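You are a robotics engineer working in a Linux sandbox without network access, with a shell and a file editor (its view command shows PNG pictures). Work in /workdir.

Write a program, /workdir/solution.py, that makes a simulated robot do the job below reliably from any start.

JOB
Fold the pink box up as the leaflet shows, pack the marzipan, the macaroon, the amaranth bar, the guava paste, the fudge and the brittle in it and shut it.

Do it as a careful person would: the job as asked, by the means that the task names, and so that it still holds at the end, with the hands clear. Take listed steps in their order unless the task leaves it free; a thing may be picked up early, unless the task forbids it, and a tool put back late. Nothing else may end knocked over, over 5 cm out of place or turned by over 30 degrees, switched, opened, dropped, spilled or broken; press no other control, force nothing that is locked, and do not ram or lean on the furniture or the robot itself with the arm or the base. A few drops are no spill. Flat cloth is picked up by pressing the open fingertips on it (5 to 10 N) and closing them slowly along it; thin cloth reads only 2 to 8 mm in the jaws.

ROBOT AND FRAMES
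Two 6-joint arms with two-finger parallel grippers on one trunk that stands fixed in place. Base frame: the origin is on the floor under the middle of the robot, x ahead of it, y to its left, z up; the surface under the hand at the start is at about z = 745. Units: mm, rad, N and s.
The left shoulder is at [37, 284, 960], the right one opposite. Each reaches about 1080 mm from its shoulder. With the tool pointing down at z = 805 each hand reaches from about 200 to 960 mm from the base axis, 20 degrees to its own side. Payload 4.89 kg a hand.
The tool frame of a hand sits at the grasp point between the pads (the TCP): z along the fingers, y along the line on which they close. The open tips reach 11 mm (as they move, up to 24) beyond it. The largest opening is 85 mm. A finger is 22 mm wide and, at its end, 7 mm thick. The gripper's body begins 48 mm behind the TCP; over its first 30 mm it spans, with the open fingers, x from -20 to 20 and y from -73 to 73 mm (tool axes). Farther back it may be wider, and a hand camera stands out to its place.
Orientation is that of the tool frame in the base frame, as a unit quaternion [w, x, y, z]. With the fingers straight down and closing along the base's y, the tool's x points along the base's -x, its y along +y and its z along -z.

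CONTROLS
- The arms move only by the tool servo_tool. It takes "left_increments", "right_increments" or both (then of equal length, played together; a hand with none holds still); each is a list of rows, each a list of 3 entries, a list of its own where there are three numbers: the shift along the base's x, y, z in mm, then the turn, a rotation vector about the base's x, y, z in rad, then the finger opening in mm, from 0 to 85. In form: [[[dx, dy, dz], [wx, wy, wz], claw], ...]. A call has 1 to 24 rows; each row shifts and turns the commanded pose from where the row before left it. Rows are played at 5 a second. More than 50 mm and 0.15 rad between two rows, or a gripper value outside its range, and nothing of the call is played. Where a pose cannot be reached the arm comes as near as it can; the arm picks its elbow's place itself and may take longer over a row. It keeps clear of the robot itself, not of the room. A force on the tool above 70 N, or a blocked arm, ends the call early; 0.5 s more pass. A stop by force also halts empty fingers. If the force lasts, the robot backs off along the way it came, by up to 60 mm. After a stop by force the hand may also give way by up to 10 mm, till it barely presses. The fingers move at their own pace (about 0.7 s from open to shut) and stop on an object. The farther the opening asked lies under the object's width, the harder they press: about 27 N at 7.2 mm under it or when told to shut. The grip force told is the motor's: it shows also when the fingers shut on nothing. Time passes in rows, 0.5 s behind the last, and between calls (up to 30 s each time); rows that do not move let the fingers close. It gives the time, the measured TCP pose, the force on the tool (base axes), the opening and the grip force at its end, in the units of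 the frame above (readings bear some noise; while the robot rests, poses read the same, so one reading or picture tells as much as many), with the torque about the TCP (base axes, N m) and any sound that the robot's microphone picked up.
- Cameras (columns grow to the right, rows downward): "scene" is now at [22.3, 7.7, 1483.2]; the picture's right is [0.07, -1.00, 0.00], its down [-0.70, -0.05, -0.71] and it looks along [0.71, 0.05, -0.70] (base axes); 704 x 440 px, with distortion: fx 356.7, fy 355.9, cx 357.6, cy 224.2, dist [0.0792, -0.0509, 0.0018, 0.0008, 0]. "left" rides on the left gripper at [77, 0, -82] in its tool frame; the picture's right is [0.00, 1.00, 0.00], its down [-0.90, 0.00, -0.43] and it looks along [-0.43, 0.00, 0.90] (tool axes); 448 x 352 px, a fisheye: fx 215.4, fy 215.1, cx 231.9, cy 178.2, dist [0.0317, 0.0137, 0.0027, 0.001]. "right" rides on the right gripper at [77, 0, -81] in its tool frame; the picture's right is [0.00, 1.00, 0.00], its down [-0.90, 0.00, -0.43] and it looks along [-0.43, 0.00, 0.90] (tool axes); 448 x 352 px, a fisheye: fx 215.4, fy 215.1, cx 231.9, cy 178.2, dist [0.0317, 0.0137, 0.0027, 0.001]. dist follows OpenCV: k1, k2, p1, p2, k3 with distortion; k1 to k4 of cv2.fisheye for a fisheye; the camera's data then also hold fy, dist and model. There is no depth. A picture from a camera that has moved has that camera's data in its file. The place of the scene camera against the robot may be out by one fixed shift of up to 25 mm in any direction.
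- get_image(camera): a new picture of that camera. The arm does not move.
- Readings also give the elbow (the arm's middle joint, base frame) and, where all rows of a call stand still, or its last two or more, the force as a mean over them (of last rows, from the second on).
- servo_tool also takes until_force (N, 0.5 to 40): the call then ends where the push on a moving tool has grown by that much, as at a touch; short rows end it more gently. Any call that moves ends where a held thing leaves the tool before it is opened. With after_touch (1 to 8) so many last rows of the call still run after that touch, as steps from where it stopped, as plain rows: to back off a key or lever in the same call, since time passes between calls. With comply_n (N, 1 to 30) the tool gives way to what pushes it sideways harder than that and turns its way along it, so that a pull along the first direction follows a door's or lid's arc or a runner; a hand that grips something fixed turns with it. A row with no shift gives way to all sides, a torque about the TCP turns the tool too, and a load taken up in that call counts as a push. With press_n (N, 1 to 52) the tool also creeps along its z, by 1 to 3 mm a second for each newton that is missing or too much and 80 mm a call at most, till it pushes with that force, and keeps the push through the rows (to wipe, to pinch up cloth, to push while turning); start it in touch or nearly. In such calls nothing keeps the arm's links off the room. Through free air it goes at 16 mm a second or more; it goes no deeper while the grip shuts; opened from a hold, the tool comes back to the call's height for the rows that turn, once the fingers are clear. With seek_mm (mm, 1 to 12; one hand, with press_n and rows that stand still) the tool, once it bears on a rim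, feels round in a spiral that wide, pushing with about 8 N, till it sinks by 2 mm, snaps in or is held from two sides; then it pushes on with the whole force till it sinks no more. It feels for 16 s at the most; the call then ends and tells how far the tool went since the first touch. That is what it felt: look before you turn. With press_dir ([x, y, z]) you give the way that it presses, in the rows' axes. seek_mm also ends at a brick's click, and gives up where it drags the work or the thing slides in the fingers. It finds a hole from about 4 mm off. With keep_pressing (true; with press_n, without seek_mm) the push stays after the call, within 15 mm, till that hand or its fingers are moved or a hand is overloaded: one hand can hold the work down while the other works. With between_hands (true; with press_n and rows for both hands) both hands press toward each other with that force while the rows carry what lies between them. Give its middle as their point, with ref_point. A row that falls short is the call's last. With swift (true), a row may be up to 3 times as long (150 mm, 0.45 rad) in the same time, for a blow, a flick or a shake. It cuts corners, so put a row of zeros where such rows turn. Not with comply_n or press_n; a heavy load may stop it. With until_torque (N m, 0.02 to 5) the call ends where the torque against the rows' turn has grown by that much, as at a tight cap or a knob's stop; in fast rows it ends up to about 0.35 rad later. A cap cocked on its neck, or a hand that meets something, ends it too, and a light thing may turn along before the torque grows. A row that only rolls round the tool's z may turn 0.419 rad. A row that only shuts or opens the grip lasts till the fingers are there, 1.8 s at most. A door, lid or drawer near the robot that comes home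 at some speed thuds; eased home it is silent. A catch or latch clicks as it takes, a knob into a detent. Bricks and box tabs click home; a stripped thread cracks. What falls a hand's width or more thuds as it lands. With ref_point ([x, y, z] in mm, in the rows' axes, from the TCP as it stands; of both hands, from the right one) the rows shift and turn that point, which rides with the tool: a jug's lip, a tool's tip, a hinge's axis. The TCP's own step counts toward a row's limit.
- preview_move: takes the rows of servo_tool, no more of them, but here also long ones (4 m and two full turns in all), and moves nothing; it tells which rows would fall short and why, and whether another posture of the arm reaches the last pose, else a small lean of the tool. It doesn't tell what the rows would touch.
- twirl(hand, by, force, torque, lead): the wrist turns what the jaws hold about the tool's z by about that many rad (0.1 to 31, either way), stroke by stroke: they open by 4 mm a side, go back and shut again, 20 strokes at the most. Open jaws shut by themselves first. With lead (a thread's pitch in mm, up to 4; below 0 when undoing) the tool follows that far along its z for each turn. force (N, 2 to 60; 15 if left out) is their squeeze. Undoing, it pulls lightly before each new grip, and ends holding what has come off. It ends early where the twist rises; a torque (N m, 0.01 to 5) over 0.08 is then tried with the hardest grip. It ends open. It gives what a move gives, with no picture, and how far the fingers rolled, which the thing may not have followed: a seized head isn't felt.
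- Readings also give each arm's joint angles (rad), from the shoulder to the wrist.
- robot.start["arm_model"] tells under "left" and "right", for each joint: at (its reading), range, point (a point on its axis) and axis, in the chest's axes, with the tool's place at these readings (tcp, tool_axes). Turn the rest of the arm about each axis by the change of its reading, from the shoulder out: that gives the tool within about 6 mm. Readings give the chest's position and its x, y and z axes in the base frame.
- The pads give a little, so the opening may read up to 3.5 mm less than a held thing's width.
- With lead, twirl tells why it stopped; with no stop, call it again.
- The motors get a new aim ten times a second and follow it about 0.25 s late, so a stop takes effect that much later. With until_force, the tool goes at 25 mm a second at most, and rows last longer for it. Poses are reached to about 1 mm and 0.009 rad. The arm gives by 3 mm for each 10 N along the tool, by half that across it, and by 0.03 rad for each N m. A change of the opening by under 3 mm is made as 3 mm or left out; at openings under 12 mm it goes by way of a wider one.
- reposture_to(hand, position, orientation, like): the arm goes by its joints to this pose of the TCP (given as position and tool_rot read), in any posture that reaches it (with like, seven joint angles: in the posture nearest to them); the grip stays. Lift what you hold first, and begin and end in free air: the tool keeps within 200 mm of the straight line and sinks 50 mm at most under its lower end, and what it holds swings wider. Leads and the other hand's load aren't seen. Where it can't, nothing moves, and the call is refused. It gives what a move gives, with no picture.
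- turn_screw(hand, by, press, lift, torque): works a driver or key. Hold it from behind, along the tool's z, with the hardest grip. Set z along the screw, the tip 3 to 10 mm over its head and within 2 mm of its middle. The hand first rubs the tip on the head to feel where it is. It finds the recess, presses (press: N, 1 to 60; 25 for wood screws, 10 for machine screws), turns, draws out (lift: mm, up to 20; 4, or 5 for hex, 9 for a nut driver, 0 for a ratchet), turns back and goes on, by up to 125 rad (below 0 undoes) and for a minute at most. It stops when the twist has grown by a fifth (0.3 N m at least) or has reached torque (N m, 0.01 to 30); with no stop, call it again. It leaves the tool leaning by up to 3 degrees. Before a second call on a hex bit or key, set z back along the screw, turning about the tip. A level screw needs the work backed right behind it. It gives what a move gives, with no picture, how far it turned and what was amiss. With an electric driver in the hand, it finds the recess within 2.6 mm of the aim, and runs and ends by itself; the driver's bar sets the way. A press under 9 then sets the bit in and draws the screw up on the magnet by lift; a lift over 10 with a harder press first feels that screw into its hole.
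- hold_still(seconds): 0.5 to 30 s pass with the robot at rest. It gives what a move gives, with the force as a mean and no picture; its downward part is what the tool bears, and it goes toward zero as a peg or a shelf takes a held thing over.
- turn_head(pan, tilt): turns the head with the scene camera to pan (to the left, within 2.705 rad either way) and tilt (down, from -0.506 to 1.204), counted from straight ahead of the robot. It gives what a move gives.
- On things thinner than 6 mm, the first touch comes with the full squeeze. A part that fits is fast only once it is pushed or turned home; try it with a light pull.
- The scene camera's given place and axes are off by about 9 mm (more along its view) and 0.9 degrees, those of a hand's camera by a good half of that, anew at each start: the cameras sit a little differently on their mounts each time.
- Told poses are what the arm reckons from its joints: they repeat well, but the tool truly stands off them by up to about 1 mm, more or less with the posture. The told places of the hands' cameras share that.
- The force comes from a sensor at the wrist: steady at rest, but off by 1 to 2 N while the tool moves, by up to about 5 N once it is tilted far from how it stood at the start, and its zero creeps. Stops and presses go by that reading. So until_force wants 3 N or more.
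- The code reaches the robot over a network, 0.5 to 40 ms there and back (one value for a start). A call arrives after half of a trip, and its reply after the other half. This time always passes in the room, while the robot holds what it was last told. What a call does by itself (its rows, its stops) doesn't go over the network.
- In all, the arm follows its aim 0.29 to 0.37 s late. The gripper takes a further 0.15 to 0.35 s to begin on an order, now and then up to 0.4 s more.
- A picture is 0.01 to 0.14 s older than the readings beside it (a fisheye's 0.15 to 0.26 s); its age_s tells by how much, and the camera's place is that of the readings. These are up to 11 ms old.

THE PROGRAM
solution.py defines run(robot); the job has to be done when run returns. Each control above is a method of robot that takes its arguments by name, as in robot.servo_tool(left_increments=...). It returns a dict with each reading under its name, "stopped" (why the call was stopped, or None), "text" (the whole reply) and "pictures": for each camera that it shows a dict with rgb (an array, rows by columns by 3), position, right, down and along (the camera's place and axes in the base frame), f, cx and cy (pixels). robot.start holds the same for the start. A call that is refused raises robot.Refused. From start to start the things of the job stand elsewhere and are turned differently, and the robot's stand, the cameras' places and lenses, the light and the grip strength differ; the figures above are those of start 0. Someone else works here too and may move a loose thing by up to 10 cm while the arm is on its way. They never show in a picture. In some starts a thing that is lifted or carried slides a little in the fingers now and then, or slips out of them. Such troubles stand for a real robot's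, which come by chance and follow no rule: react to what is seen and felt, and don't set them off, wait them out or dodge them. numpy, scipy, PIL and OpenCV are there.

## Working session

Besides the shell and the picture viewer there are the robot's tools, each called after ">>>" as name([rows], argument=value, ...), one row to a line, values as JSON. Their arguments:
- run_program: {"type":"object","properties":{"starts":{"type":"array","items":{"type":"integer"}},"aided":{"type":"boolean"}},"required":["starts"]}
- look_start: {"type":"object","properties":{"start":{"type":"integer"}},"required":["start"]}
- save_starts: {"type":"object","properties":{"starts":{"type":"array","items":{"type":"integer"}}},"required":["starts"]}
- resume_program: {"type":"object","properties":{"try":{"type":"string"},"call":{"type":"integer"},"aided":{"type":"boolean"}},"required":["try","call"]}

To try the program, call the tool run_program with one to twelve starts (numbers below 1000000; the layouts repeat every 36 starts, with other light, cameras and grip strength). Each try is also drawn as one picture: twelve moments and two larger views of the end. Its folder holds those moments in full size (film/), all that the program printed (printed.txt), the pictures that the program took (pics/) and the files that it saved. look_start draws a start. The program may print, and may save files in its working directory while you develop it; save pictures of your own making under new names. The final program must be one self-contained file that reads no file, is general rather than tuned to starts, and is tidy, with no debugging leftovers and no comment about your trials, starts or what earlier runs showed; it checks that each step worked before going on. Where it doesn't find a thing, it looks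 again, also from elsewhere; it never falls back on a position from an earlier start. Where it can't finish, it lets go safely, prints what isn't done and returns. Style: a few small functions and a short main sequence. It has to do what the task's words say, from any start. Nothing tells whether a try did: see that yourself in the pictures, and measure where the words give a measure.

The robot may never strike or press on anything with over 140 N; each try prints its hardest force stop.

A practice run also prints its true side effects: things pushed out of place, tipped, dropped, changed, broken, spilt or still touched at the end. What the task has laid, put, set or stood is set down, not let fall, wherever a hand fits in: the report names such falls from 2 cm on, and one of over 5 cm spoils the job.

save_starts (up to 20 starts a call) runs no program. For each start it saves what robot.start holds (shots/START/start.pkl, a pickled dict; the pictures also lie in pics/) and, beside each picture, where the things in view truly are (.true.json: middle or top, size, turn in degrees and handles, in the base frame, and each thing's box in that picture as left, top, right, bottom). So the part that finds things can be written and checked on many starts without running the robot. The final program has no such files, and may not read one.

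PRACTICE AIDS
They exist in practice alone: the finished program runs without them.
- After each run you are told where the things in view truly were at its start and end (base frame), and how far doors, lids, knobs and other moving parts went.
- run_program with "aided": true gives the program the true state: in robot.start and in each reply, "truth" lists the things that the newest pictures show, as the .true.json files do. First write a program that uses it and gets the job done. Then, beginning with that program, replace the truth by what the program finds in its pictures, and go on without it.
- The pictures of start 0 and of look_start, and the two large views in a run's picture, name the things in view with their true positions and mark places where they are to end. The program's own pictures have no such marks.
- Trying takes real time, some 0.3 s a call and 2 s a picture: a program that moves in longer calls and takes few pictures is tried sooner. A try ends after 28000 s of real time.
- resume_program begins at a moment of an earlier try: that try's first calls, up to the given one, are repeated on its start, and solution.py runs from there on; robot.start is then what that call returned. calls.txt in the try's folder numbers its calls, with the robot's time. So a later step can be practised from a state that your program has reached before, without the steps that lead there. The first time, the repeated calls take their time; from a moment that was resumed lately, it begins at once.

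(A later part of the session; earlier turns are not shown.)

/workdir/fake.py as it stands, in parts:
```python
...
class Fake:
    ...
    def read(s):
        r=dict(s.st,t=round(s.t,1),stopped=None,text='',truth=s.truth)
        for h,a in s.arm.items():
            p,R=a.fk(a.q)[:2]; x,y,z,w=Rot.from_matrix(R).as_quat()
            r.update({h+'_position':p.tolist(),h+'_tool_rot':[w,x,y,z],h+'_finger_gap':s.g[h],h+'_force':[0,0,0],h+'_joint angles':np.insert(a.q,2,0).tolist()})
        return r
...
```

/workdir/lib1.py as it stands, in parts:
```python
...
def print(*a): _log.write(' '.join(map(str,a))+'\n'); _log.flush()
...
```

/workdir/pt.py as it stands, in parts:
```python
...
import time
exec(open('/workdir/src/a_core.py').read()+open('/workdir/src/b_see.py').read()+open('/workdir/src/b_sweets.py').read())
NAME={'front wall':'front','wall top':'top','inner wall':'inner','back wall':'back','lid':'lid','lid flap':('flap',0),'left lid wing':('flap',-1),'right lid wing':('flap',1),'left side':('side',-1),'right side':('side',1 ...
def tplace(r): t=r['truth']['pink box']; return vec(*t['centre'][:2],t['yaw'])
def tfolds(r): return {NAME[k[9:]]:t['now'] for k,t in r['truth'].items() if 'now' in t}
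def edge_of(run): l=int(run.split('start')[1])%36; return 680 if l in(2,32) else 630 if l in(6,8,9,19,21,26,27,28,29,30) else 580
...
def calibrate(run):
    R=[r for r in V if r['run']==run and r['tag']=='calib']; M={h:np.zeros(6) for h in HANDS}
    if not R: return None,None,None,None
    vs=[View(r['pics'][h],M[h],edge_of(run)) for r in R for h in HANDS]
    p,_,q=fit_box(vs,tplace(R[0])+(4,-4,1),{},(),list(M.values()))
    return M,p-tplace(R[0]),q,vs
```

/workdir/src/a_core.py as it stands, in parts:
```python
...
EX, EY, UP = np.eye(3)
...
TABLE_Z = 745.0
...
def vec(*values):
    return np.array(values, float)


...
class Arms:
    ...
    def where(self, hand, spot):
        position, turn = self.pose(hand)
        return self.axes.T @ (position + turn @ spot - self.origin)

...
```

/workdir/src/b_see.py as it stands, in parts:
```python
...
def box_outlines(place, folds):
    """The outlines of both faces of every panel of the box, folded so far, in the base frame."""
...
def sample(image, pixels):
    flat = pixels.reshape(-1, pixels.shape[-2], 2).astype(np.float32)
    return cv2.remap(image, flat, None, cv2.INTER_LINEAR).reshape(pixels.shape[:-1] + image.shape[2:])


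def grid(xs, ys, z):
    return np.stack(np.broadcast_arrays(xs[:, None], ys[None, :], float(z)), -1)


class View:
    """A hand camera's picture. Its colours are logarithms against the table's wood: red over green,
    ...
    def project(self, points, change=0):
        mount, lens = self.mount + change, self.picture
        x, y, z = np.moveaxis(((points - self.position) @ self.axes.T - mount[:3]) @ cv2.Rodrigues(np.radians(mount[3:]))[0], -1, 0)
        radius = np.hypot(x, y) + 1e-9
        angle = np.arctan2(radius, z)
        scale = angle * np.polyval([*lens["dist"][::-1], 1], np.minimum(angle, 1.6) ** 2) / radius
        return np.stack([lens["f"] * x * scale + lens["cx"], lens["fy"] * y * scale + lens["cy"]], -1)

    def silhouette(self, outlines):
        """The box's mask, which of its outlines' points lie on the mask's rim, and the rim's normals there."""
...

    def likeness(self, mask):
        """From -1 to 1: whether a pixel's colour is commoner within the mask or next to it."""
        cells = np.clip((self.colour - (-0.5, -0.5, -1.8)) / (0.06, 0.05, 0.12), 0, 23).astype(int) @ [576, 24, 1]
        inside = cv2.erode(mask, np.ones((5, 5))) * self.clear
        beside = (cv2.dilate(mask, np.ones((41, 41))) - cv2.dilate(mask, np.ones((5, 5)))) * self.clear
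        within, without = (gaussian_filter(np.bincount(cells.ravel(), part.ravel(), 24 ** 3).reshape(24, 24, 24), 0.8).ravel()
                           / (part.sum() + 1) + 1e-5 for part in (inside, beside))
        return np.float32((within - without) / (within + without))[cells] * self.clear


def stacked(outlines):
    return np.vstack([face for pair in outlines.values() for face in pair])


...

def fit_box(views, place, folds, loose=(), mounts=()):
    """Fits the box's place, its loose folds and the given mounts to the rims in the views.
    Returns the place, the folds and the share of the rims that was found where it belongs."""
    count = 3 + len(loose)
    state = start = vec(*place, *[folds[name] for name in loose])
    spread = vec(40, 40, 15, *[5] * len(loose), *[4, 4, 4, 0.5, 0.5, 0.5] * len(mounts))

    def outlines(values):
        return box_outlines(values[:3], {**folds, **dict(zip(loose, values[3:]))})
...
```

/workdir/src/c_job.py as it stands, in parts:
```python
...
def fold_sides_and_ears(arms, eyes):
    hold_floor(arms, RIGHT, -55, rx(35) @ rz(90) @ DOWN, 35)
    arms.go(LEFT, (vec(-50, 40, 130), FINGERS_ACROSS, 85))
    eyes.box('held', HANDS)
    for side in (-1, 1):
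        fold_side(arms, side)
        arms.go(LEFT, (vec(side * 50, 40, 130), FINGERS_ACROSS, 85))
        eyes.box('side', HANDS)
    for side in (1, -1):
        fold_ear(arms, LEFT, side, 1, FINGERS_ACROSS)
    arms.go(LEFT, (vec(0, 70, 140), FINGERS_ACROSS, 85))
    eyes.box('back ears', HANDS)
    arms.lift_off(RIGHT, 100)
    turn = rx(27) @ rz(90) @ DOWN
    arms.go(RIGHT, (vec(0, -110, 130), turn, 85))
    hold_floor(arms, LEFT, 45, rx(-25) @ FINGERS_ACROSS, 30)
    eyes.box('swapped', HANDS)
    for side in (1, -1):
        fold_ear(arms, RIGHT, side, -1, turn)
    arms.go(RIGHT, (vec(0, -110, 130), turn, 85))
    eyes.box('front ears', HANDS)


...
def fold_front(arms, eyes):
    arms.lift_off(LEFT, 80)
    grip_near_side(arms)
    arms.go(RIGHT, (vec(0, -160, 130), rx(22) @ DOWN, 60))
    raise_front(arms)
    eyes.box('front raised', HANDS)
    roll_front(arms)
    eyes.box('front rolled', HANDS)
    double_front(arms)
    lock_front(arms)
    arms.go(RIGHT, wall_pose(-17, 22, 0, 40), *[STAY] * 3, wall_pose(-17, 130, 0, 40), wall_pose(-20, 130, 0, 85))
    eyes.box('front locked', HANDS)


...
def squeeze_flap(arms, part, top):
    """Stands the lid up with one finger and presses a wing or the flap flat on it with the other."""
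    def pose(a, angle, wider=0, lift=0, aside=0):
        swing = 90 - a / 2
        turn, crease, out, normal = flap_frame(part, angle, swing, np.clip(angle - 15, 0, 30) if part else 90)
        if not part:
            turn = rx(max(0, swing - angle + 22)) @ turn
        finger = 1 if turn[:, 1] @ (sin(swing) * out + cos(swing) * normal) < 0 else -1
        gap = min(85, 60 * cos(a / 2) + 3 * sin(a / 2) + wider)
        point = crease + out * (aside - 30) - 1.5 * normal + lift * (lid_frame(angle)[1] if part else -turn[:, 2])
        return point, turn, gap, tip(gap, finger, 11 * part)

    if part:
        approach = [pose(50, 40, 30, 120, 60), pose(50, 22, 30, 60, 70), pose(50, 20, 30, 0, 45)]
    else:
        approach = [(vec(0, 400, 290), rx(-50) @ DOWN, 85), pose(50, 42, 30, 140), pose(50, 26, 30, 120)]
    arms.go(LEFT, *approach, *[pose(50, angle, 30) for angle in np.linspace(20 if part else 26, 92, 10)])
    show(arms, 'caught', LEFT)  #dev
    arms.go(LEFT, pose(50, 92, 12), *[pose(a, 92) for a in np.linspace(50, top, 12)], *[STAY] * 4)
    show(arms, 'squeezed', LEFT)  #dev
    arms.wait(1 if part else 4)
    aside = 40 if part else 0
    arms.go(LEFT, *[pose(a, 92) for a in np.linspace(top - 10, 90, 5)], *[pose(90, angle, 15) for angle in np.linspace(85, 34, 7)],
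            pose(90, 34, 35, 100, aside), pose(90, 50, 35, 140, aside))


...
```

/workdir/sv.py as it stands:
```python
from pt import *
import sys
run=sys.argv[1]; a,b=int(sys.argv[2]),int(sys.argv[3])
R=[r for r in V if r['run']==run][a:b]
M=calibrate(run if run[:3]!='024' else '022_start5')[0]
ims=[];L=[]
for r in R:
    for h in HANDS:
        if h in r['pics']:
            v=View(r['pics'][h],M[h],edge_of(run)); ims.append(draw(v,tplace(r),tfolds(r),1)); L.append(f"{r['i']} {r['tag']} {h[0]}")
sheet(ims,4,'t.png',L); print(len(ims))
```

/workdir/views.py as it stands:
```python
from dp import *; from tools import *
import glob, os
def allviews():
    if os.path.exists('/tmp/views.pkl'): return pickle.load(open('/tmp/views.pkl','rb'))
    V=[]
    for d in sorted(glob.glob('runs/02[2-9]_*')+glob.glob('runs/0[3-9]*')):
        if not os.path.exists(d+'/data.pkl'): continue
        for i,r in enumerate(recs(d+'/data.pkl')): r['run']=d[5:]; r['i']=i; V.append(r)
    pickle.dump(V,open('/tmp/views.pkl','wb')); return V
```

View /workdir/t.png

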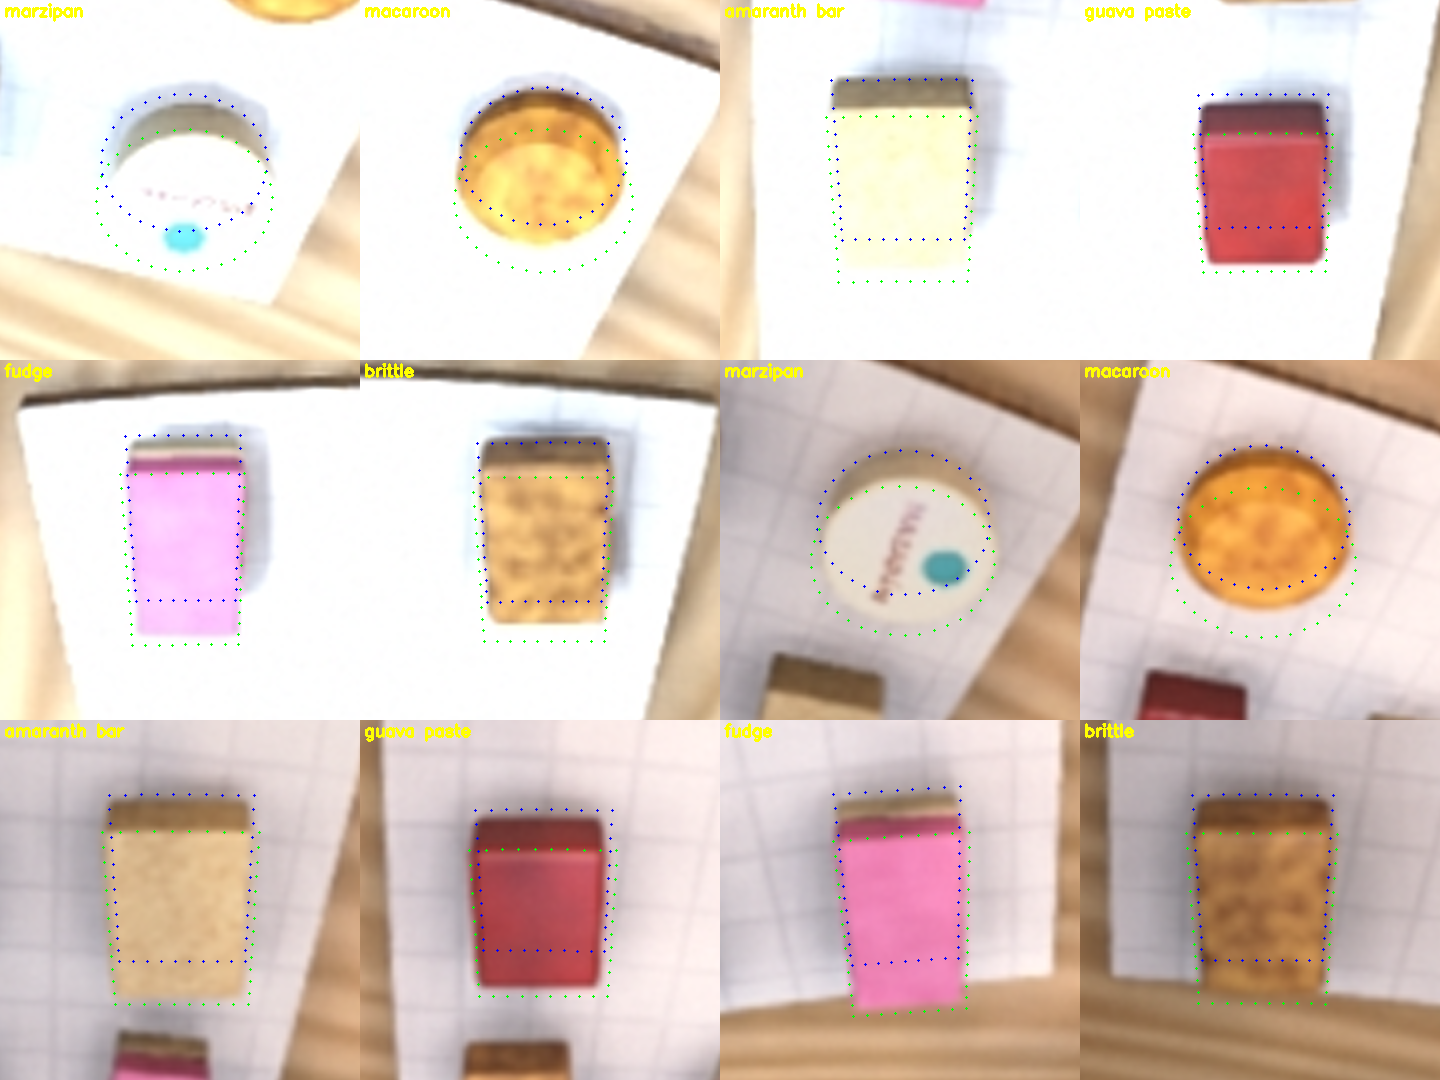

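```bash
cd /workdir && cat > src/b_sweets.py <<'E'


# name: length, width and height of the rim that is seen from above; red and blue against green
SWEETS = {
    "marzipan": (41, 41, 16, -0.16, 0.15),
    "macaroon": (42, 42, 11, 0.13, -0.42),
    "amaranth bar": (48, 32, 16, -0.05, 0.0),
    "guava paste": (40, 30, 18, 0.75, 0.26),
    "fudge": (50, 27, 18, 0.31, 0.56),
    "brittle": (48, 30, 15, 0.12, -0.24),
}
GLARE = vec(-0.2, 0.32)
GROUNDS = {0: vec(0, 0), 9: vec(-0.16, 0.25)}       # heights and colours of the table and the board
SPOTS = np.arange(-34, 35, 2)[:, None] + 1j * np.arange(-34, 35, 2)


def rim_kernel(length, width, yaw):
    """Rewards edges on a sweet's rim and not within it. Directions are squared complex numbers."""
    spot = SPOTS * np.exp(-1j * np.radians(yaw))
    along, across = np.abs(spot.real) - length / 2, np.abs(spot.imag) - width / 2
    if length == width:
        off, normal = np.abs(spot) - width / 2, np.exp(2j * np.angle(spot))
    else:
        off, normal = np.maximum(along, across), np.sign(along - across)
    rim, within = np.exp(-(off / 1.5) ** 2), np.abs(off + 9) < 4.5
    return np.conj(normal * np.exp(2j * np.radians(yaw))) * (rim / rim.sum() - 0.7 * within / within.sum())


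def top_view(views, points):
    """The edges that the views agree on at these points, and the colours there."""
    edges, tints, seen = 0, 0, 0
    for view in views:
        pixels = view.project(points)
        colour, clear = sample(view.colour, pixels), cv2.erode(np.float32(sample(view.clear, pixels) > 0.9), np.ones((3, 3)))
        edge = (cv2.Sobel(colour, -1, 0, 1) + 1j * cv2.Sobel(colour, -1, 1, 0)) ** 2 @ [2, 2, 1]
        edges, tints, seen = edges + clear * edge / (np.abs(edge) + 0.06), tints + clear[..., None] * colour[..., :2], seen + clear
    return edges / np.maximum(seen, 1), np.where(seen[..., None] > 0, tints / np.maximum(seen, 1)[..., None], -0.5)


def find_sweets(views, names, middle, reach, allowed):
    """Matches the sweets' rims, colours and ground as seen from above, the clearest sweet first.
    Returns (score, middle of the foot, yaw) for each name."""
    steps, scores = np.arange(-reach, reach + 1, 2), {}
    ground, ring = grid(middle[0] + steps, middle[1] + steps, 0), np.float32(np.abs(np.abs(SPOTS) - 32) < 2)
    for foot, below in GROUNDS.items():
        for name in names:
            length, width, height, *tint = SWEETS[name]
            edges, tints = top_view(views, ground + UP * (TABLE_Z + foot + height))
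            backing = cv2.filter2D(np.exp(-((tints - below) ** 2).sum(-1) / 0.03), -1, ring / ring.sum())
            stray, whiter = cv2.blur(tints, (9, 9)) - tint, GLARE - tint
            glare = np.clip(stray @ whiter / (whiter @ whiter + 0.02), 0, 1)
            likely = 0.3 * backing - 0.2 * glare ** 2 - ((stray - glare[..., None] * whiter) ** 2).sum(-1) / 0.1
            for yaw in range(0, 180 if length > width else 1, 10):
                scores[name, foot, yaw] = fftconvolve(edges, rim_kernel(length, width, yaw), "same").real + likely
    found, free = {}, allowed(ground)
    while scores:
        name, foot, yaw = best = max(scores, key=lambda key: np.where(free, scores[key], -9).max())
        at = np.unravel_index(np.where(free, scores[best], -9).argmax(), free.shape)
        found[name] = scores[best][at], ground[at] + UP * foot, yaw
        free = free & (np.linalg.norm(ground - ground[at], axis=-1) > 32)
        scores = {key: score for key, score in scores.items() if key[0] != name}
    return found
E
python c3.py s; python c3.py c
```

```text
022_start0 1.1s               | 0.93   3 | 0.98   2 | 1.03   3 y-2 | 0.93   1 y0 | 0.99   3 y-3 | 0.78   1 y-2
022_start16 0.9s              | 0.73  13 | 0.94   7 | 0.74  13 y6 | 0.50 266 z-9 y78 | 0.76 120 y5 | 0.71 348 z-9 y-14
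022_start2 0.8s               | 0.51  19 z-9 | 0.89   5 | 0.67   3 y-1 | 0.89   3 y1 | 0.87   3 y-2 | 1.01   4 y-1
022_start20 0.8s              | 1.23   6 | 0.95   9 | 0.98   7 y-4 | 0.61 232 z-9 y-22 | 0.92   7 y5 | 0.67 341 z-9 y-24
022_start21 0.8s              | 0.67   9 | 0.98  16 | 1.04  12 y-3 | 0.72  17 y-1 | 1.01  14 y-4 | 0.67 388 z-9 y77
022_start28 0.7s              | 0.46 141 z-9 | 0.87   3 | 0.78 125 z-9 y84 | 0.85   1 y-4 | 0.76   2 y3 | 1.01   1 y4
022_start29 0.7s              | 0.69  10 | 0.74  13 | 1.01   6 y-2 | 1.07   5 y0 | 1.02   4 y-3 | 0.68   3 y-2
022_start5 1.2s               | 0.39  41 z-9 | 0.95   3 | 0.73 428 z-9 y-12 | 0.86   3 y0 | 0.51   6 y-3 | 0.71  12 y-2
023_start0 1.3s               | 0.58   5 | 0.94   3 | 0.91   3 y-2 | 0.89   3 y0 | 0.97   5 y-3 | 0.72 136 z-9 y-12
023_start110 1.2s             | 0.99   4 | 1.05   5 | 1.06   5 y-1 | 1.08   5 y1 | 1.02   5 y-2 | 1.14   4 y-1
023_start160 1.2s             | 1.06   4 | 0.99   4 | 1.00   5 y-4 | 0.79   3 y-2 | 0.41 100 z-9 y5 | 0.78   3 y-4
023_start200 0.8s             | 1.27   5 | 1.07   4 | 1.04   3 y-4 | 0.76   5 y-2 | 1.00   4 y5 | 0.62   2 y6
023_start65 0.7s              | 0.77  11 | 0.94  11 | 1.06   8 y-2 | 1.12   6 y0 | 1.10   6 y-3 | 0.91   4 y-2
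023_start93 0.7s              | 1.00   5 | 0.93   9 | 1.03   7 y-3 | 0.73   6 y-1 | 0.96   9 y-4 | 0.78   9 y-3
022_start28 board             | 0.57   6 z-9 | 0.72   4 | 0.63 145 z-9 y84 | 0.63   7 y-84 | 0.94   2 y3 | 0.82   1 y4
022_start28 marzip            | 0.57  23 z-9 | 0.89   3 | 0.66 156 z-9 y-16 | 0.79   6 y-4 | 0.50   7 y3 | 0.58 210 z-9 y84
   both                       | 0.53   2
022_start28 macaro            | 0.96   3 | 0.69 157 z-9 y-16 | 0.99   3 y-4 | 0.56   8 z-9 y3 | 0.65 207 z-9 y84
   both                       | 0.90   4
022_start28 amaran            | 0.74   2 y4 | 0.70   6 z-9 y-4 | 1.07   1 y3 | 0.80   0 y4
   both                       | 0.89   2 y4
022_start28 guava             | 0.85   2 y-4 | 0.93   1 y3 | 0.95   2 y4
   both                       | 0.83   0 y-4
022_start28 fudge             | 0.95   2 y3 | 0.94   1 y4
   both                       | 0.94   2 y3
022_start28 brittl            | 0.91   2 y4
   both                       | 1.02   0 y4
022_start5 board              | 1.14   2 | 0.60 164 z-9 | 1.05   2 y-2 | 0.67   1 y0 | 0.95   6 y-3 | 0.78  17 y-2
022_start5 marzip             | 1.05   3 | 0.75   3 | 0.92   3 y-2 | 0.83   7 y0 | 0.88  27 y7 | 0.66 155 z-9 y-12
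   both                       | 1.05   2
022_start5 macaro             | 1.00   4 | 0.95   2 y-2 | 0.79   6 y0 | 0.86  31 y17 | 0.66  24 y-2
   both                       | 0.97   2
022_start5 amaran             | 1.02   2 y-2 | 0.75   1 y0 | 0.93   4 y-3 | 0.90   4 y-2
   both                       | 1.04   2 y-2
022_start5 guava              | 0.80   2 y0 | 0.85   4 y-3 | 0.92   3 y-2
   both                       | 0.75   0 y0
022_start5 fudge              | 0.94   2 y-3 | 0.77   8 z-9 y-2
   both                       | 0.90   4 y-3
022_start5 brittl             | 0.90   0 y-2
   both                       | 0.89   2 y-2
024_start5 board              | 1.15   3 | 0.60 165 z-9 | 1.06   2 y-2 | 0.70   1 y0 | 0.94   4 y-3 | 0.76   1 y-2
024_start5 marzip             | 1.03   4 | 0.73   3 | 0.96   5 y-2 | 0.78   7 y0 | 0.85  27 y7 | 0.68 155 z-9 y-12
   both                       | 0.95   2
024_start5 macaro             | 1.02   4 | 0.89   2 y-2 | 0.79   6 y0 | 0.85  31 y17 | 0.74  24 y-2
   both                       | 0.97   2
024_start5 amaran             | 1.04   0 y-2 | 0.75   1 y0 | 0.93   2 y-3 | 0.90   8 z-9 y-2
   both                       | 1.04   0 y-2
024_start5 guava              | 0.78   2 y0 | 0.88   7 y-3 | 0.92   3 y-2
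   both                       | 0.73   2 y0
024_start5 fudge              | 0.94   2 y-3 | 0.73   8 z-9 y-2
   both                       | 0.88   3 y-3
024_start5 brittl             | 0.91   0 y-2
   both                       | 0.93   0 y-2
```

```bash
cd /workdir && python - <<'E'
s=open('src/b_see.py').read()
s=s.replace('''    def likeness(self, mask):
        """From -1 to 1: whether a pixel's colour is commoner within the mask or next to it."""''','''    def likeness(self, core, hull):
        """From -1 to 1: whether a pixel's colour is commoner within the core or next to the hull."""''')
s=s.replace("cv2.erode(mask, np.ones((5, 5))) * self.clear","cv2.erode(core, np.ones((5, 5))) * self.clear").replace("(cv2.dilate(mask, np.ones((41, 41))) - cv2.dilate(mask, np.ones((5, 5))))","(cv2.dilate(hull, np.ones((41, 41))) - cv2.dilate(hull, np.ones((5, 5))))")
i=s.index('def fit_box')
s=s[:i]+'''def fit_box(views, start, folds, spread, mounts=()):
    """Fits the box's place, and the given mounts, to the rims in the views.
    Returns the place and the share of the rims that was found where it belongs."""
    place, spread = start, vec(spread, spread, spread / 3, *[4, 4, 4, 0.5, 0.5, 0.5] * len(mounts))
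    for reach in (16, 12, 8, 5, 4, 4):
        outlines, slopes, misses = box_outlines(place, folds), [], []
        points, moved = stacked(outlines), [stacked(box_outlines(place + 0.1 * unit, folds)) for unit in np.eye(3)]
        for view in views:
            mask, rim, normals = view.silhouette(outlines)
            if rim.sum() < 10:
                continue
            pixels, offsets = view.project(points[rim]), np.arange(-reach - 3, reach + 4)
            across = sample(view.likeness(mask, mask), pixels[:, None] + normals[:, None] * offsets[:, None])
            at = 3 + np.cumsum(across, 1)[:, 3:-3].argmax(1)
            near = np.take_along_axis(across, at[:, None] + np.arange(-2, 4), 1)
            sharp = near[:, :2].mean(1) - near[:, -2:].mean(1) > 0.7
            misses.append(np.where(sharp, offsets[at] + 0.5 + near[:, 1:5].sum(1) / 2, 99))
            others = [view.project(other[rim]) for other in moved] + [
                view.project(points[rim], 0.1 * unit * (mount is view.mount)) for mount in mounts for unit in np.eye(6)]
            slopes.append(np.array([((other - pixels) * normals).sum(1) / 0.1 for other in others]).T)
        if not misses:
            return start, 0
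        slopes, misses, step = np.vstack(slopes), np.concatenate(misses), np.zeros(len(spread))
        for _ in range(4):
            weighted = slopes.T * (misses < 99) / (1 + ((misses - slopes @ step) / (reach / 4)) ** 2) ** 2 / 4
            drift = np.concatenate([place - start, *mounts])
            step = np.linalg.solve(weighted @ slopes + np.diag(spread ** -2.0), weighted @ misses - drift / spread ** 2)
        place = place + step[:3]
        for mount, change in zip(mounts, step[3:].reshape(-1, 6)):
            mount += change
    return place, (np.abs(misses) < 1.5).sum() / max(len(misses), 80)


def evidence(views, place, before, after):
    """From -1 to 1: whether the views show the box with the folds before or with those after."""
    votes = area = 0
    for view in views:
        old, new = (view.silhouette(box_outlines(place, folds))[0] for folds in (before, after))
        change = cv2.morphologyEx(old ^ new, cv2.MORPH_OPEN, np.ones((4, 4))) * (2.0 * new - 1) * view.clear
        votes, area = votes + (view.likeness(old & new, old | new) * change).sum(), area + np.abs(change).sum()
    return votes / (area + 100), area
'''
open('src/b_see.py','w').write(s)
s=open('pt.py').read()
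s=s.replace("p,_,q=fit_box(vs,tplace(R[0])+(4,-4,1),{},(),list(M.values()))","p,q=fit_box(vs,tplace(R[0])+(4,-4,1),{},40,list(M.values()))")
open('pt.py','w').write(s)
E
cat > c5.py <<'E'
from pt import *
import sys,collections
LOCK={('side',-1):89,('side',1):89,'front':89,'top':90,'inner':88,**{('ear',a,b):88 for a in(-1,1) for b in(-1,1)}}
ST={'held':[{},{}],'side':[{('side',-1):80},{('side',1):79}],'back ears':[{('ear',1,1):86,('ear',-1,1):86}],'swapped':[{}],'front ears':[{('ear',1,-1):86,('ear',-1,-1):86}],
'front raised':[{'front':39,('side',-1):90}],'front rolled':[{'front':51,'top':48,'inner':24}],'front locked':[LOCK],'turned':[{}],'back':[{'back':35}],'twisted':[{('flap',-1):52},{('flap',1):52},{('flap',0):56}],'squeezed':[{('flap',-1):93},{('flap',1):95},{('flap',0):101}],'open':[{}],'packed':[{}]*6,'shut':[{'back':90,'lid':91}]}
CAM={'held':'l','side':'l','back ears':'l','swapped':'r','front ears':'r','front raised':'r','front rolled':'r','front locked':'lr','turned':'lr','packed':'r','back':'l','twisted':'l','squeezed':'l'}
out=collections.defaultdict(list)
for run in RUNS:
    M,e,q,_=calibrate(run)
    if not M: continue
    folds={}; n=collections.Counter(); out['calib'].append(f'{run} {e.round(1)} {q:.2f}')
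    for r in V:
        tag='packed' if r['tag'][:6]=='packed' else r['tag']
        if r['run']!=run or tag not in ST: continue
        ch=ST[tag][n[tag]]; n[tag]+=1; new={**folds,**ch}; vs=[View(r['pics'][h],M[h],edge_of(run)) for h in HANDS if h[0] in CAM.get(tag,'lr') and h in r['pics']]
        p,q=fit_box(vs,tplace(r)+(3,-3,1),new,40); tf=tfolds(r)
        ev=[evidence(vs,p,{**new,k:folds.get(k,0)},new) for k in ch] if len(ch)==2 and tag[-4:]=='ears' else [evidence(vs,p,folds,new)] if ch else []
        out[tag+str(n[tag])].append(f"{run[2:3]}_{run[9:]:3} {(p-tplace(r)).round(1)} q{q:.2f} "+' '.join(f'ev{a:.2f}/{b:.0f}' for a,b in ev)+' true '+str([round(tf.get(k,-99)) for k in ch][:5]))
        folds=new
for k,v in out.items():
    print(k); [print('   ',l) for l in v]
E
python c5.py > c5.txt; head -120 c5.txt
```

```text
calib
    022_start0 [-0.1 -0.8  0.1] 0.86
    022_start16 [-0.5 -1.3  0.2] 0.89
    022_start2 [-0.5 -1.8  0. ] 0.88
    022_start20 [ 0.4 -1.6 -0.3] 0.87
    022_start21 [-0.6 -1.1  0. ] 0.85
    022_start28 [ 0.2 -1.5 -0.5] 0.84
    022_start29 [ 0.  -1.8 -0.1] 0.84
    022_start5 [-0.5 -1.7  0.4] 0.85
    023_start0 [-0.1 -0.9  0.2] 0.85
    023_start110 [ 0.1 -0.3 -0.6] 0.88
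    023_start160 [-0.3 -1.6 -0.2] 0.88
    023_start200 [-0.4 -0.7  0.4] 0.89
    023_start65 [-0.8 -0.2 -0.2] 0.79
    023_start93 [-0.9 -1.8 -0.1] 0.87
held1
    2_0   [-0.7  0.9  0.4] q0.82  true []
    2_16  [-1.4 -0.5  0.3] q0.76  true []
    2_2   [-0.8  1.2  0.4] q0.82  true []
    2_20  [-1.3 -2.5 -0.2] q0.78  true []
    2_21  [0.2 0.7 0.4] q0.84  true []
    2_28  [-1.3 -1.3 -0.4] q0.72  true []
    2_29  [-0.1 -3.   0.3] q0.83  true []
    2_5   [-0.4  0.8  0.8] q0.85  true []
    3_0   [-1.4  1.6  0.2] q0.85  true []
    3_110 [-0.2  1.  -0.4] q0.84  true []
    3_160 [-0.8  0.5  0.2] q0.86  true []
    3_200 [-1.2 -0.2  0.5] q0.86  true []
    3_65  [-0.7  1.8  0.1] q0.87  true []
    3_93  [-0.7 -0.3 -0. ] q0.92  true []
side1
    2_0   [-1.5 -1.7  0.1] q0.79 ev0.88/4248 true [80]
    2_16  [-2.3 -0.1 -0. ] q0.53 ev-0.77/3938 true [0]
    2_2   [-0.4  0.6  0.1] q0.85 ev0.91/4397 true [77]
    2_28  [-0.4 -1.2 -0. ] q0.88 ev0.92/4458 true [77]
    2_29  [-1.5 -1.9 -0.1] q0.50 ev-0.85/4623 true [0]
    2_5   [-1.4 -1.5  0.5] q0.79 ev0.89/3647 true [79]
    3_0   [-1.1 -1.6  0. ] q0.82 ev0.86/3847 true [80]
    3_160 [-1.2 -2.8 -0.2] q0.72 ev0.86/3358 true [81]
    3_200 [-2.8  1.1 -0.6] q0.56 ev-0.28/4638 true [52]
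    3_65  [-0.5  1.9 -0. ] q0.75 ev0.87/4337 true [80]
    3_93  [-0.3 -0.2 -0.2] q0.76 ev0.89/3906 true [80]
side2
    2_0   [-0.7 -2.1 -0. ] q0.70 ev0.94/4479 true [79]
    2_16  [-1.7 -2.8 -0.7] q0.66 ev0.94/4594 true [79]
    2_2   [-0.5 -1.9  0.3] q0.78 ev0.94/4625 true [79]
    2_28  [ 1.  -1.9 -0. ] q0.75 ev0.93/4253 true [78]
    2_29  [-1.1 -1.5  0.1] q0.62 ev0.94/4659 true [79]
    2_5   [-1.3 -2.  -0.4] q0.80 ev0.94/4534 true [78]
    3_0   [-1.9 -1.7 -0.2] q0.67 ev0.93/4524 true [79]
    3_160 [-0.6 -1.7 -0.4] q0.69 ev0.94/4464 true [79]
    3_200 [-0.9 -2.1  0. ] q0.66 ev0.92/4592 true [78]
    3_65  [-0.5 -1.1 -0.4] q0.66 ev0.93/4671 true [79]
    3_93  [-0.2  1.6 -0.7] q0.52 ev-0.82/4462 true [0]
back ears1
    2_0   [-1.5 -1.8 -0.3] q0.86 ev0.90/1488 ev0.89/1453 true [86, 85]
    2_16  [-1.2 -0.4 -0. ] q0.60 ev0.92/1422 ev-0.75/1452 true [89, 0]
    2_2   [ 0.5 -1.4  0.5] q0.82 ev0.92/1473 ev0.87/1442 true [83, 84]
    2_28  [ 3.  -2.6  0.3] q0.85 ev0.92/1477 ev0.88/1418 true [86, 84]
    2_29  [-1.8 -1.2 -0.9] q0.48 ev0.90/1569 ev-0.69/1564 true [90, 0]
    2_5   [-0.1 -1.6 -0.6] q0.83 ev0.89/1453 ev0.89/1409 true [87, 85]
    3_0   [-1.6 -1.1 -0.4] q0.79 ev0.89/1511 ev0.89/1472 true [85, 84]
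    3_160 [ 0.3 -1.9 -0.3] q0.81 ev0.90/1495 ev0.90/1458 true [88, 87]
    3_200 [-2.  -1.5 -0.7] q0.59 ev0.90/1380 ev-0.71/1427 true [86, 1]
    3_65  [-0.3  0.4 -0.5] q0.83 ev0.92/1580 ev0.89/1560 true [87, 87]
    3_93  [ 0.9 -0.4 -0.6] q0.57 ev-0.83/1408 ev0.86/1388 true [0, 88]
swapped1
    2_0   [-2.6  1.1 -0.6] q0.63  true []
    2_16  [-1.5  0.8  0.1] q0.71  true []
    2_2   [-1.4  0.  -0. ] q0.79  true []
    2_28  [-0.2 -0.2 -0.2] q0.82  true []
    2_29  [-1.4 -0.1 -1. ] q0.77  true []
    2_5   [-2.1 -0.2 -0.7] q0.69  true []
    3_0   [-2.8  0.8 -0.8] q0.60  true []
    3_160 [-1.3  0.9 -0.4] q0.78  true []
    3_200 [-1.9  0.3 -0.5] q0.62  true []
    3_65  [-2.6  0.4 -0.7] q0.66  true []
    3_93  [-0.  -1.2 -0.2] q0.71  true []
front ears1
    2_0   [-1.4 -0.   0. ] q0.64 ev0.90/1878 ev0.85/1821 true [86, 86]
    2_16  [-1.8  0.5  0.3] q0.65 ev0.85/1815 ev-0.89/1804 true [84, 0]
    2_2   [-2.4  0.5 -0.7] q0.70 ev-0.78/2069 ev0.93/2034 true [-1, 84]
    2_28  [-0.3  0.7 -0.5] q0.78 ev0.89/1905 ev0.91/1870 true [82, 83]
    2_29  [-0.2  0.4 -0. ] q0.59 ev-0.80/1706 ev-0.84/1684 true [-1, 0]
    2_5   [-0.9  2.3 -0. ] q0.62 ev0.91/2012 ev0.91/1989 true [84, 86]
    3_0   [-0.   0.9  0.1] q0.67 ev0.90/1893 ev0.88/1821 true [86, 86]
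    3_160 [-0.6  3.5 -0.2] q0.70 ev0.87/1968 ev0.80/2000 true [88, 82]
    3_200 [-1.5  1.7  0.1] q0.54 ev0.90/2141 ev-0.85/2094 true [88, 1]
    3_65  [-1.6  0.2 -0.7] q0.66 ev0.89/1810 ev0.92/1773 true [86, 84]
    3_93  [ 0.3 -1.3 -0.2] q0.57 ev-0.72/1957 ev0.94/1847 true [0, 84]
front raised1
    2_0   [-0.3 -1.5  0.6] q0.71 ev0.85/5584 true [39, 90]
    2_16  [-2.3  1.2 -0.4] q0.21 ev-0.34/6194 true [0, 0]
    2_2   [ -0.7 -13.    0.6] q0.69 ev0.43/5153 true [1, 90]
    2_28  [ 2.5  2.2 -0.6] q0.85 ev0.84/5873 true [40, 90]
    2_29  [ -2.6 -12.1   0.5] q0.31 ev-0.11/5379 true [0, 0]
    2_5   [-0.6 -0.4  0.6] q0.70 ev0.86/5744 true [40, 90]
    3_0   [-1.5 -1.9  0.8] q0.59 ev0.84/5519 true [40, 90]
    3_160 [-0.2 -0.8  0.2] q0.75 ev0.89/5569 true [39, 90]
    3_200 [-2.1 -0.7  0.4] q0.35 ev-0.53/6706 true [0, 40]
    3_65  [-1.9  0.  -0. ] q0.74 ev0.86/4712 true [39, 90]
    3_93  [ 1.3 -1.8 -0.1] q0.49 ev0.86/4538 true [39, 90]
front rolled1
    2_0   [ 0.8 -1.9  0.5] q0.78 ev0.94/9946 true [49, 22, 54]
    2_16  [-6.6 -6.6  0.1] q0.39 ev-0.22/13092 true [0, 0, 0]
    2_2   [ 1.9 -2.6  0.3] q0.56 ev-0.34/13984 true [1, 27, -1]
    2_28  [1.5 1.4 0.4] q0.78 ev0.90/11168 true [50, 54, 19]
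    2_29  [0.5 0.4 0.2] q0.39 ev-0.10/11026 true [0, 0, 0]
    2_5   [1.1 0.5 0.4] q0.73 ev0.91/11529 true [50, 54, 20]
    3_0   [1.3 0.3 0.6] q0.84 ev0.93/6320 true [51, 42, 32]
    3_160 [-1.5  1.1  0.4] q0.85 ev0.92/8123 true [51, 48, 26]
    3_200 [-0.1 -4.1  0.6] q0.48 ev-0.16/9747 true [0, 0, 0]
    3_65  [-2.   1.5  0.7] q0.81 ev0.92/5846 true [51, 44, 31]
    3_93  [1.  3.2 0.4] q0.37 ev0.64/6126 true [51, 54, 16]
front locked1
    2_0   [-2.8 -4.1  0.2] q0.46 ev-0.51/7053 true [90, 79, 52, 34, 72]
    2_16  [-1.1 -3.9  0.6] q0.39 ev-0.01/6908 true [0, 79, 0, 0, 0]
    2_2   [ 0.5 -4.9  0.4] q0.43 ev-0.23/7821 true [90, 79, 0, 27, -1]
    2_28  [-0.4  2.2 -0.2] q0.69 ev0.94/7483 true [89, 89, 90, 80, 99]
    2_29  [ 0.8 -5.3  1. ] q0.31 ev-0.08/7638 true [0, 79, 0, 0, 0]
```

```bash
cd /workdir && tail -n +121 c5.txt; python sv.py 022_start5 15 40
```

```text
    2_5   [-2.8  1.4 -0.7] q0.67 ev0.90/8180 true [90, 89, 90, 80, 99]
    3_0   [ 1.4 -4.8  0.7] q0.62 ev0.05/7218 true [81, 88, 52, 46, 64]
    3_160 [-1.3  0.7 -0.8] q0.67 ev0.94/8771 true [90, 90, 90, 95, 84]
    3_200 [ 1.4 -5.2  2.2] q0.41 ev0.20/8249 true [47, 76, 0, 0, 0]
    3_65  [-0.5  0.6 -0.4] q0.57 ev0.92/7429 true [89, 89, 89, 91, 88]
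    3_93  [-2.2 -3.8  0.4] q0.38 ev0.64/7672 true [89, 0, 90, 79, 100]
turned1
    2_0   [ 5.5 -0.5  1.3] q0.66  true []
    2_16  [ 1.  -0.6  1. ] q0.49  true []
    2_2   [0.2 1.4 0.2] q0.55  true []
    2_28  [2.2 1.5 0.1] q0.65  true []
    2_29  [ 2.2 -0.7  1.1] q0.42  true []
    2_5   [ 1.5  1.7 -0.2] q0.64  true []
    3_0   [4.  0.9 0.6] q0.47  true []
    3_160 [ 1.7  0.4 -0.2] q0.65  true []
    3_200 [ 5.3 -0.8  2.1] q0.39  true []
    3_65  [-1.6 -0.4 -0.4] q0.68  true []
    3_93  [1.9 1.7 0.1] q0.69  true []
held2
    2_0   [ 3.8 -0.3  1. ] q0.83  true []
    2_16  [-0.7 -0.1  0.5] q0.54  true []
    2_2   [1.  1.9 0.3] q0.79  true []
    2_28  [3.1 1.8 0.3] q0.66  true []
    2_29  [-0.9  0.3  0.4] q0.53  true []
    2_5   [3.8 2.7 0.6] q0.77  true []
back1
    2_28  [-4.9 -1.2  1.5] q0.78 ev0.82/14307 true [90]
    2_5   [-7.6  0.1  1.8] q0.82 ev0.81/15565 true [34]
twisted1
    2_28  [-2.3 -3.3 -0.1] q0.67 ev-0.62/667 true [2]
    2_5   [-0.5  0.3 -0.5] q0.92 ev0.78/778 true [52]
squeezed1
    2_28  [14.4 -6.5  1.9] q0.50 ev0.00/0 true [1]
    2_5   [ 1.4 -0.6 -0. ] q0.90 ev0.00/0 true [167]
twisted2
    2_28  [ 1.9 -4.2 -1.7] q0.51 ev0.38/743 true [99]
    2_5   [-1.7 -1.7 -0.2] q0.68 ev0.89/903 true [100]
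squeezed2
    2_28  [ 0.7 -6.4 -0.3] q0.77 ev0.85/576 true [162]
    2_5   [-2.4 -4.2  0.5] q0.73 ev0.82/529 true [169]
twisted3
    2_28  [-3.9  2.4  1.2] q0.45 ev0.78/3172 true [55]
    2_5   [-1.4  1.3  0.2] q0.74 ev0.92/2780 true [56]
squeezed3
    2_28  [-2.5  7.6 -0.5] q0.49 ev0.67/284 true [102]
    2_5   [-0.2 -1.2 -1. ] q0.76 ev0.71/271 true [102]
open1
    2_28  [-2.6  2.5  0.1] q0.57  true []
    2_5   [-2.7  2.2 -0.4] q0.67  true []
packed1
    2_28  [0.9 3.6 0.2] q0.61  true []
    2_5   [0.9 3.5 0.1] q0.64  true []
packed2
    2_28  [1.1 3.8 0. ] q0.63  true []
    2_5   [-0.2  2.8 -0.1] q0.67  true []
packed3
    2_28  [-2.2  2.1 -0.1] q0.68  true []
    2_5   [1.  3.5 0.2] q0.65  true []
packed4
    2_28  [-2.4  2.2 -0.1] q0.71  true []
    2_5   [ 0.1  2.9 -0. ] q0.65  true []
packed5
    2_28  [-2.2  2.1 -0. ] q0.62  true []
    2_5   [-1.4  2.5 -0.3] q0.74  true []
packed6
    2_28  [0.4 3.4 0.1] q0.70  true []
    2_5   [-0.4  3.  -0. ] q0.66  true []
shut1
    2_28  [-1.5 -0.1  0.3] q0.54 ev-0.30/12476 true [50, 53]
    2_5   [-0.6  1.6 -0.4] q0.60 ev-0.41/11650 true [50, 54]
38
```

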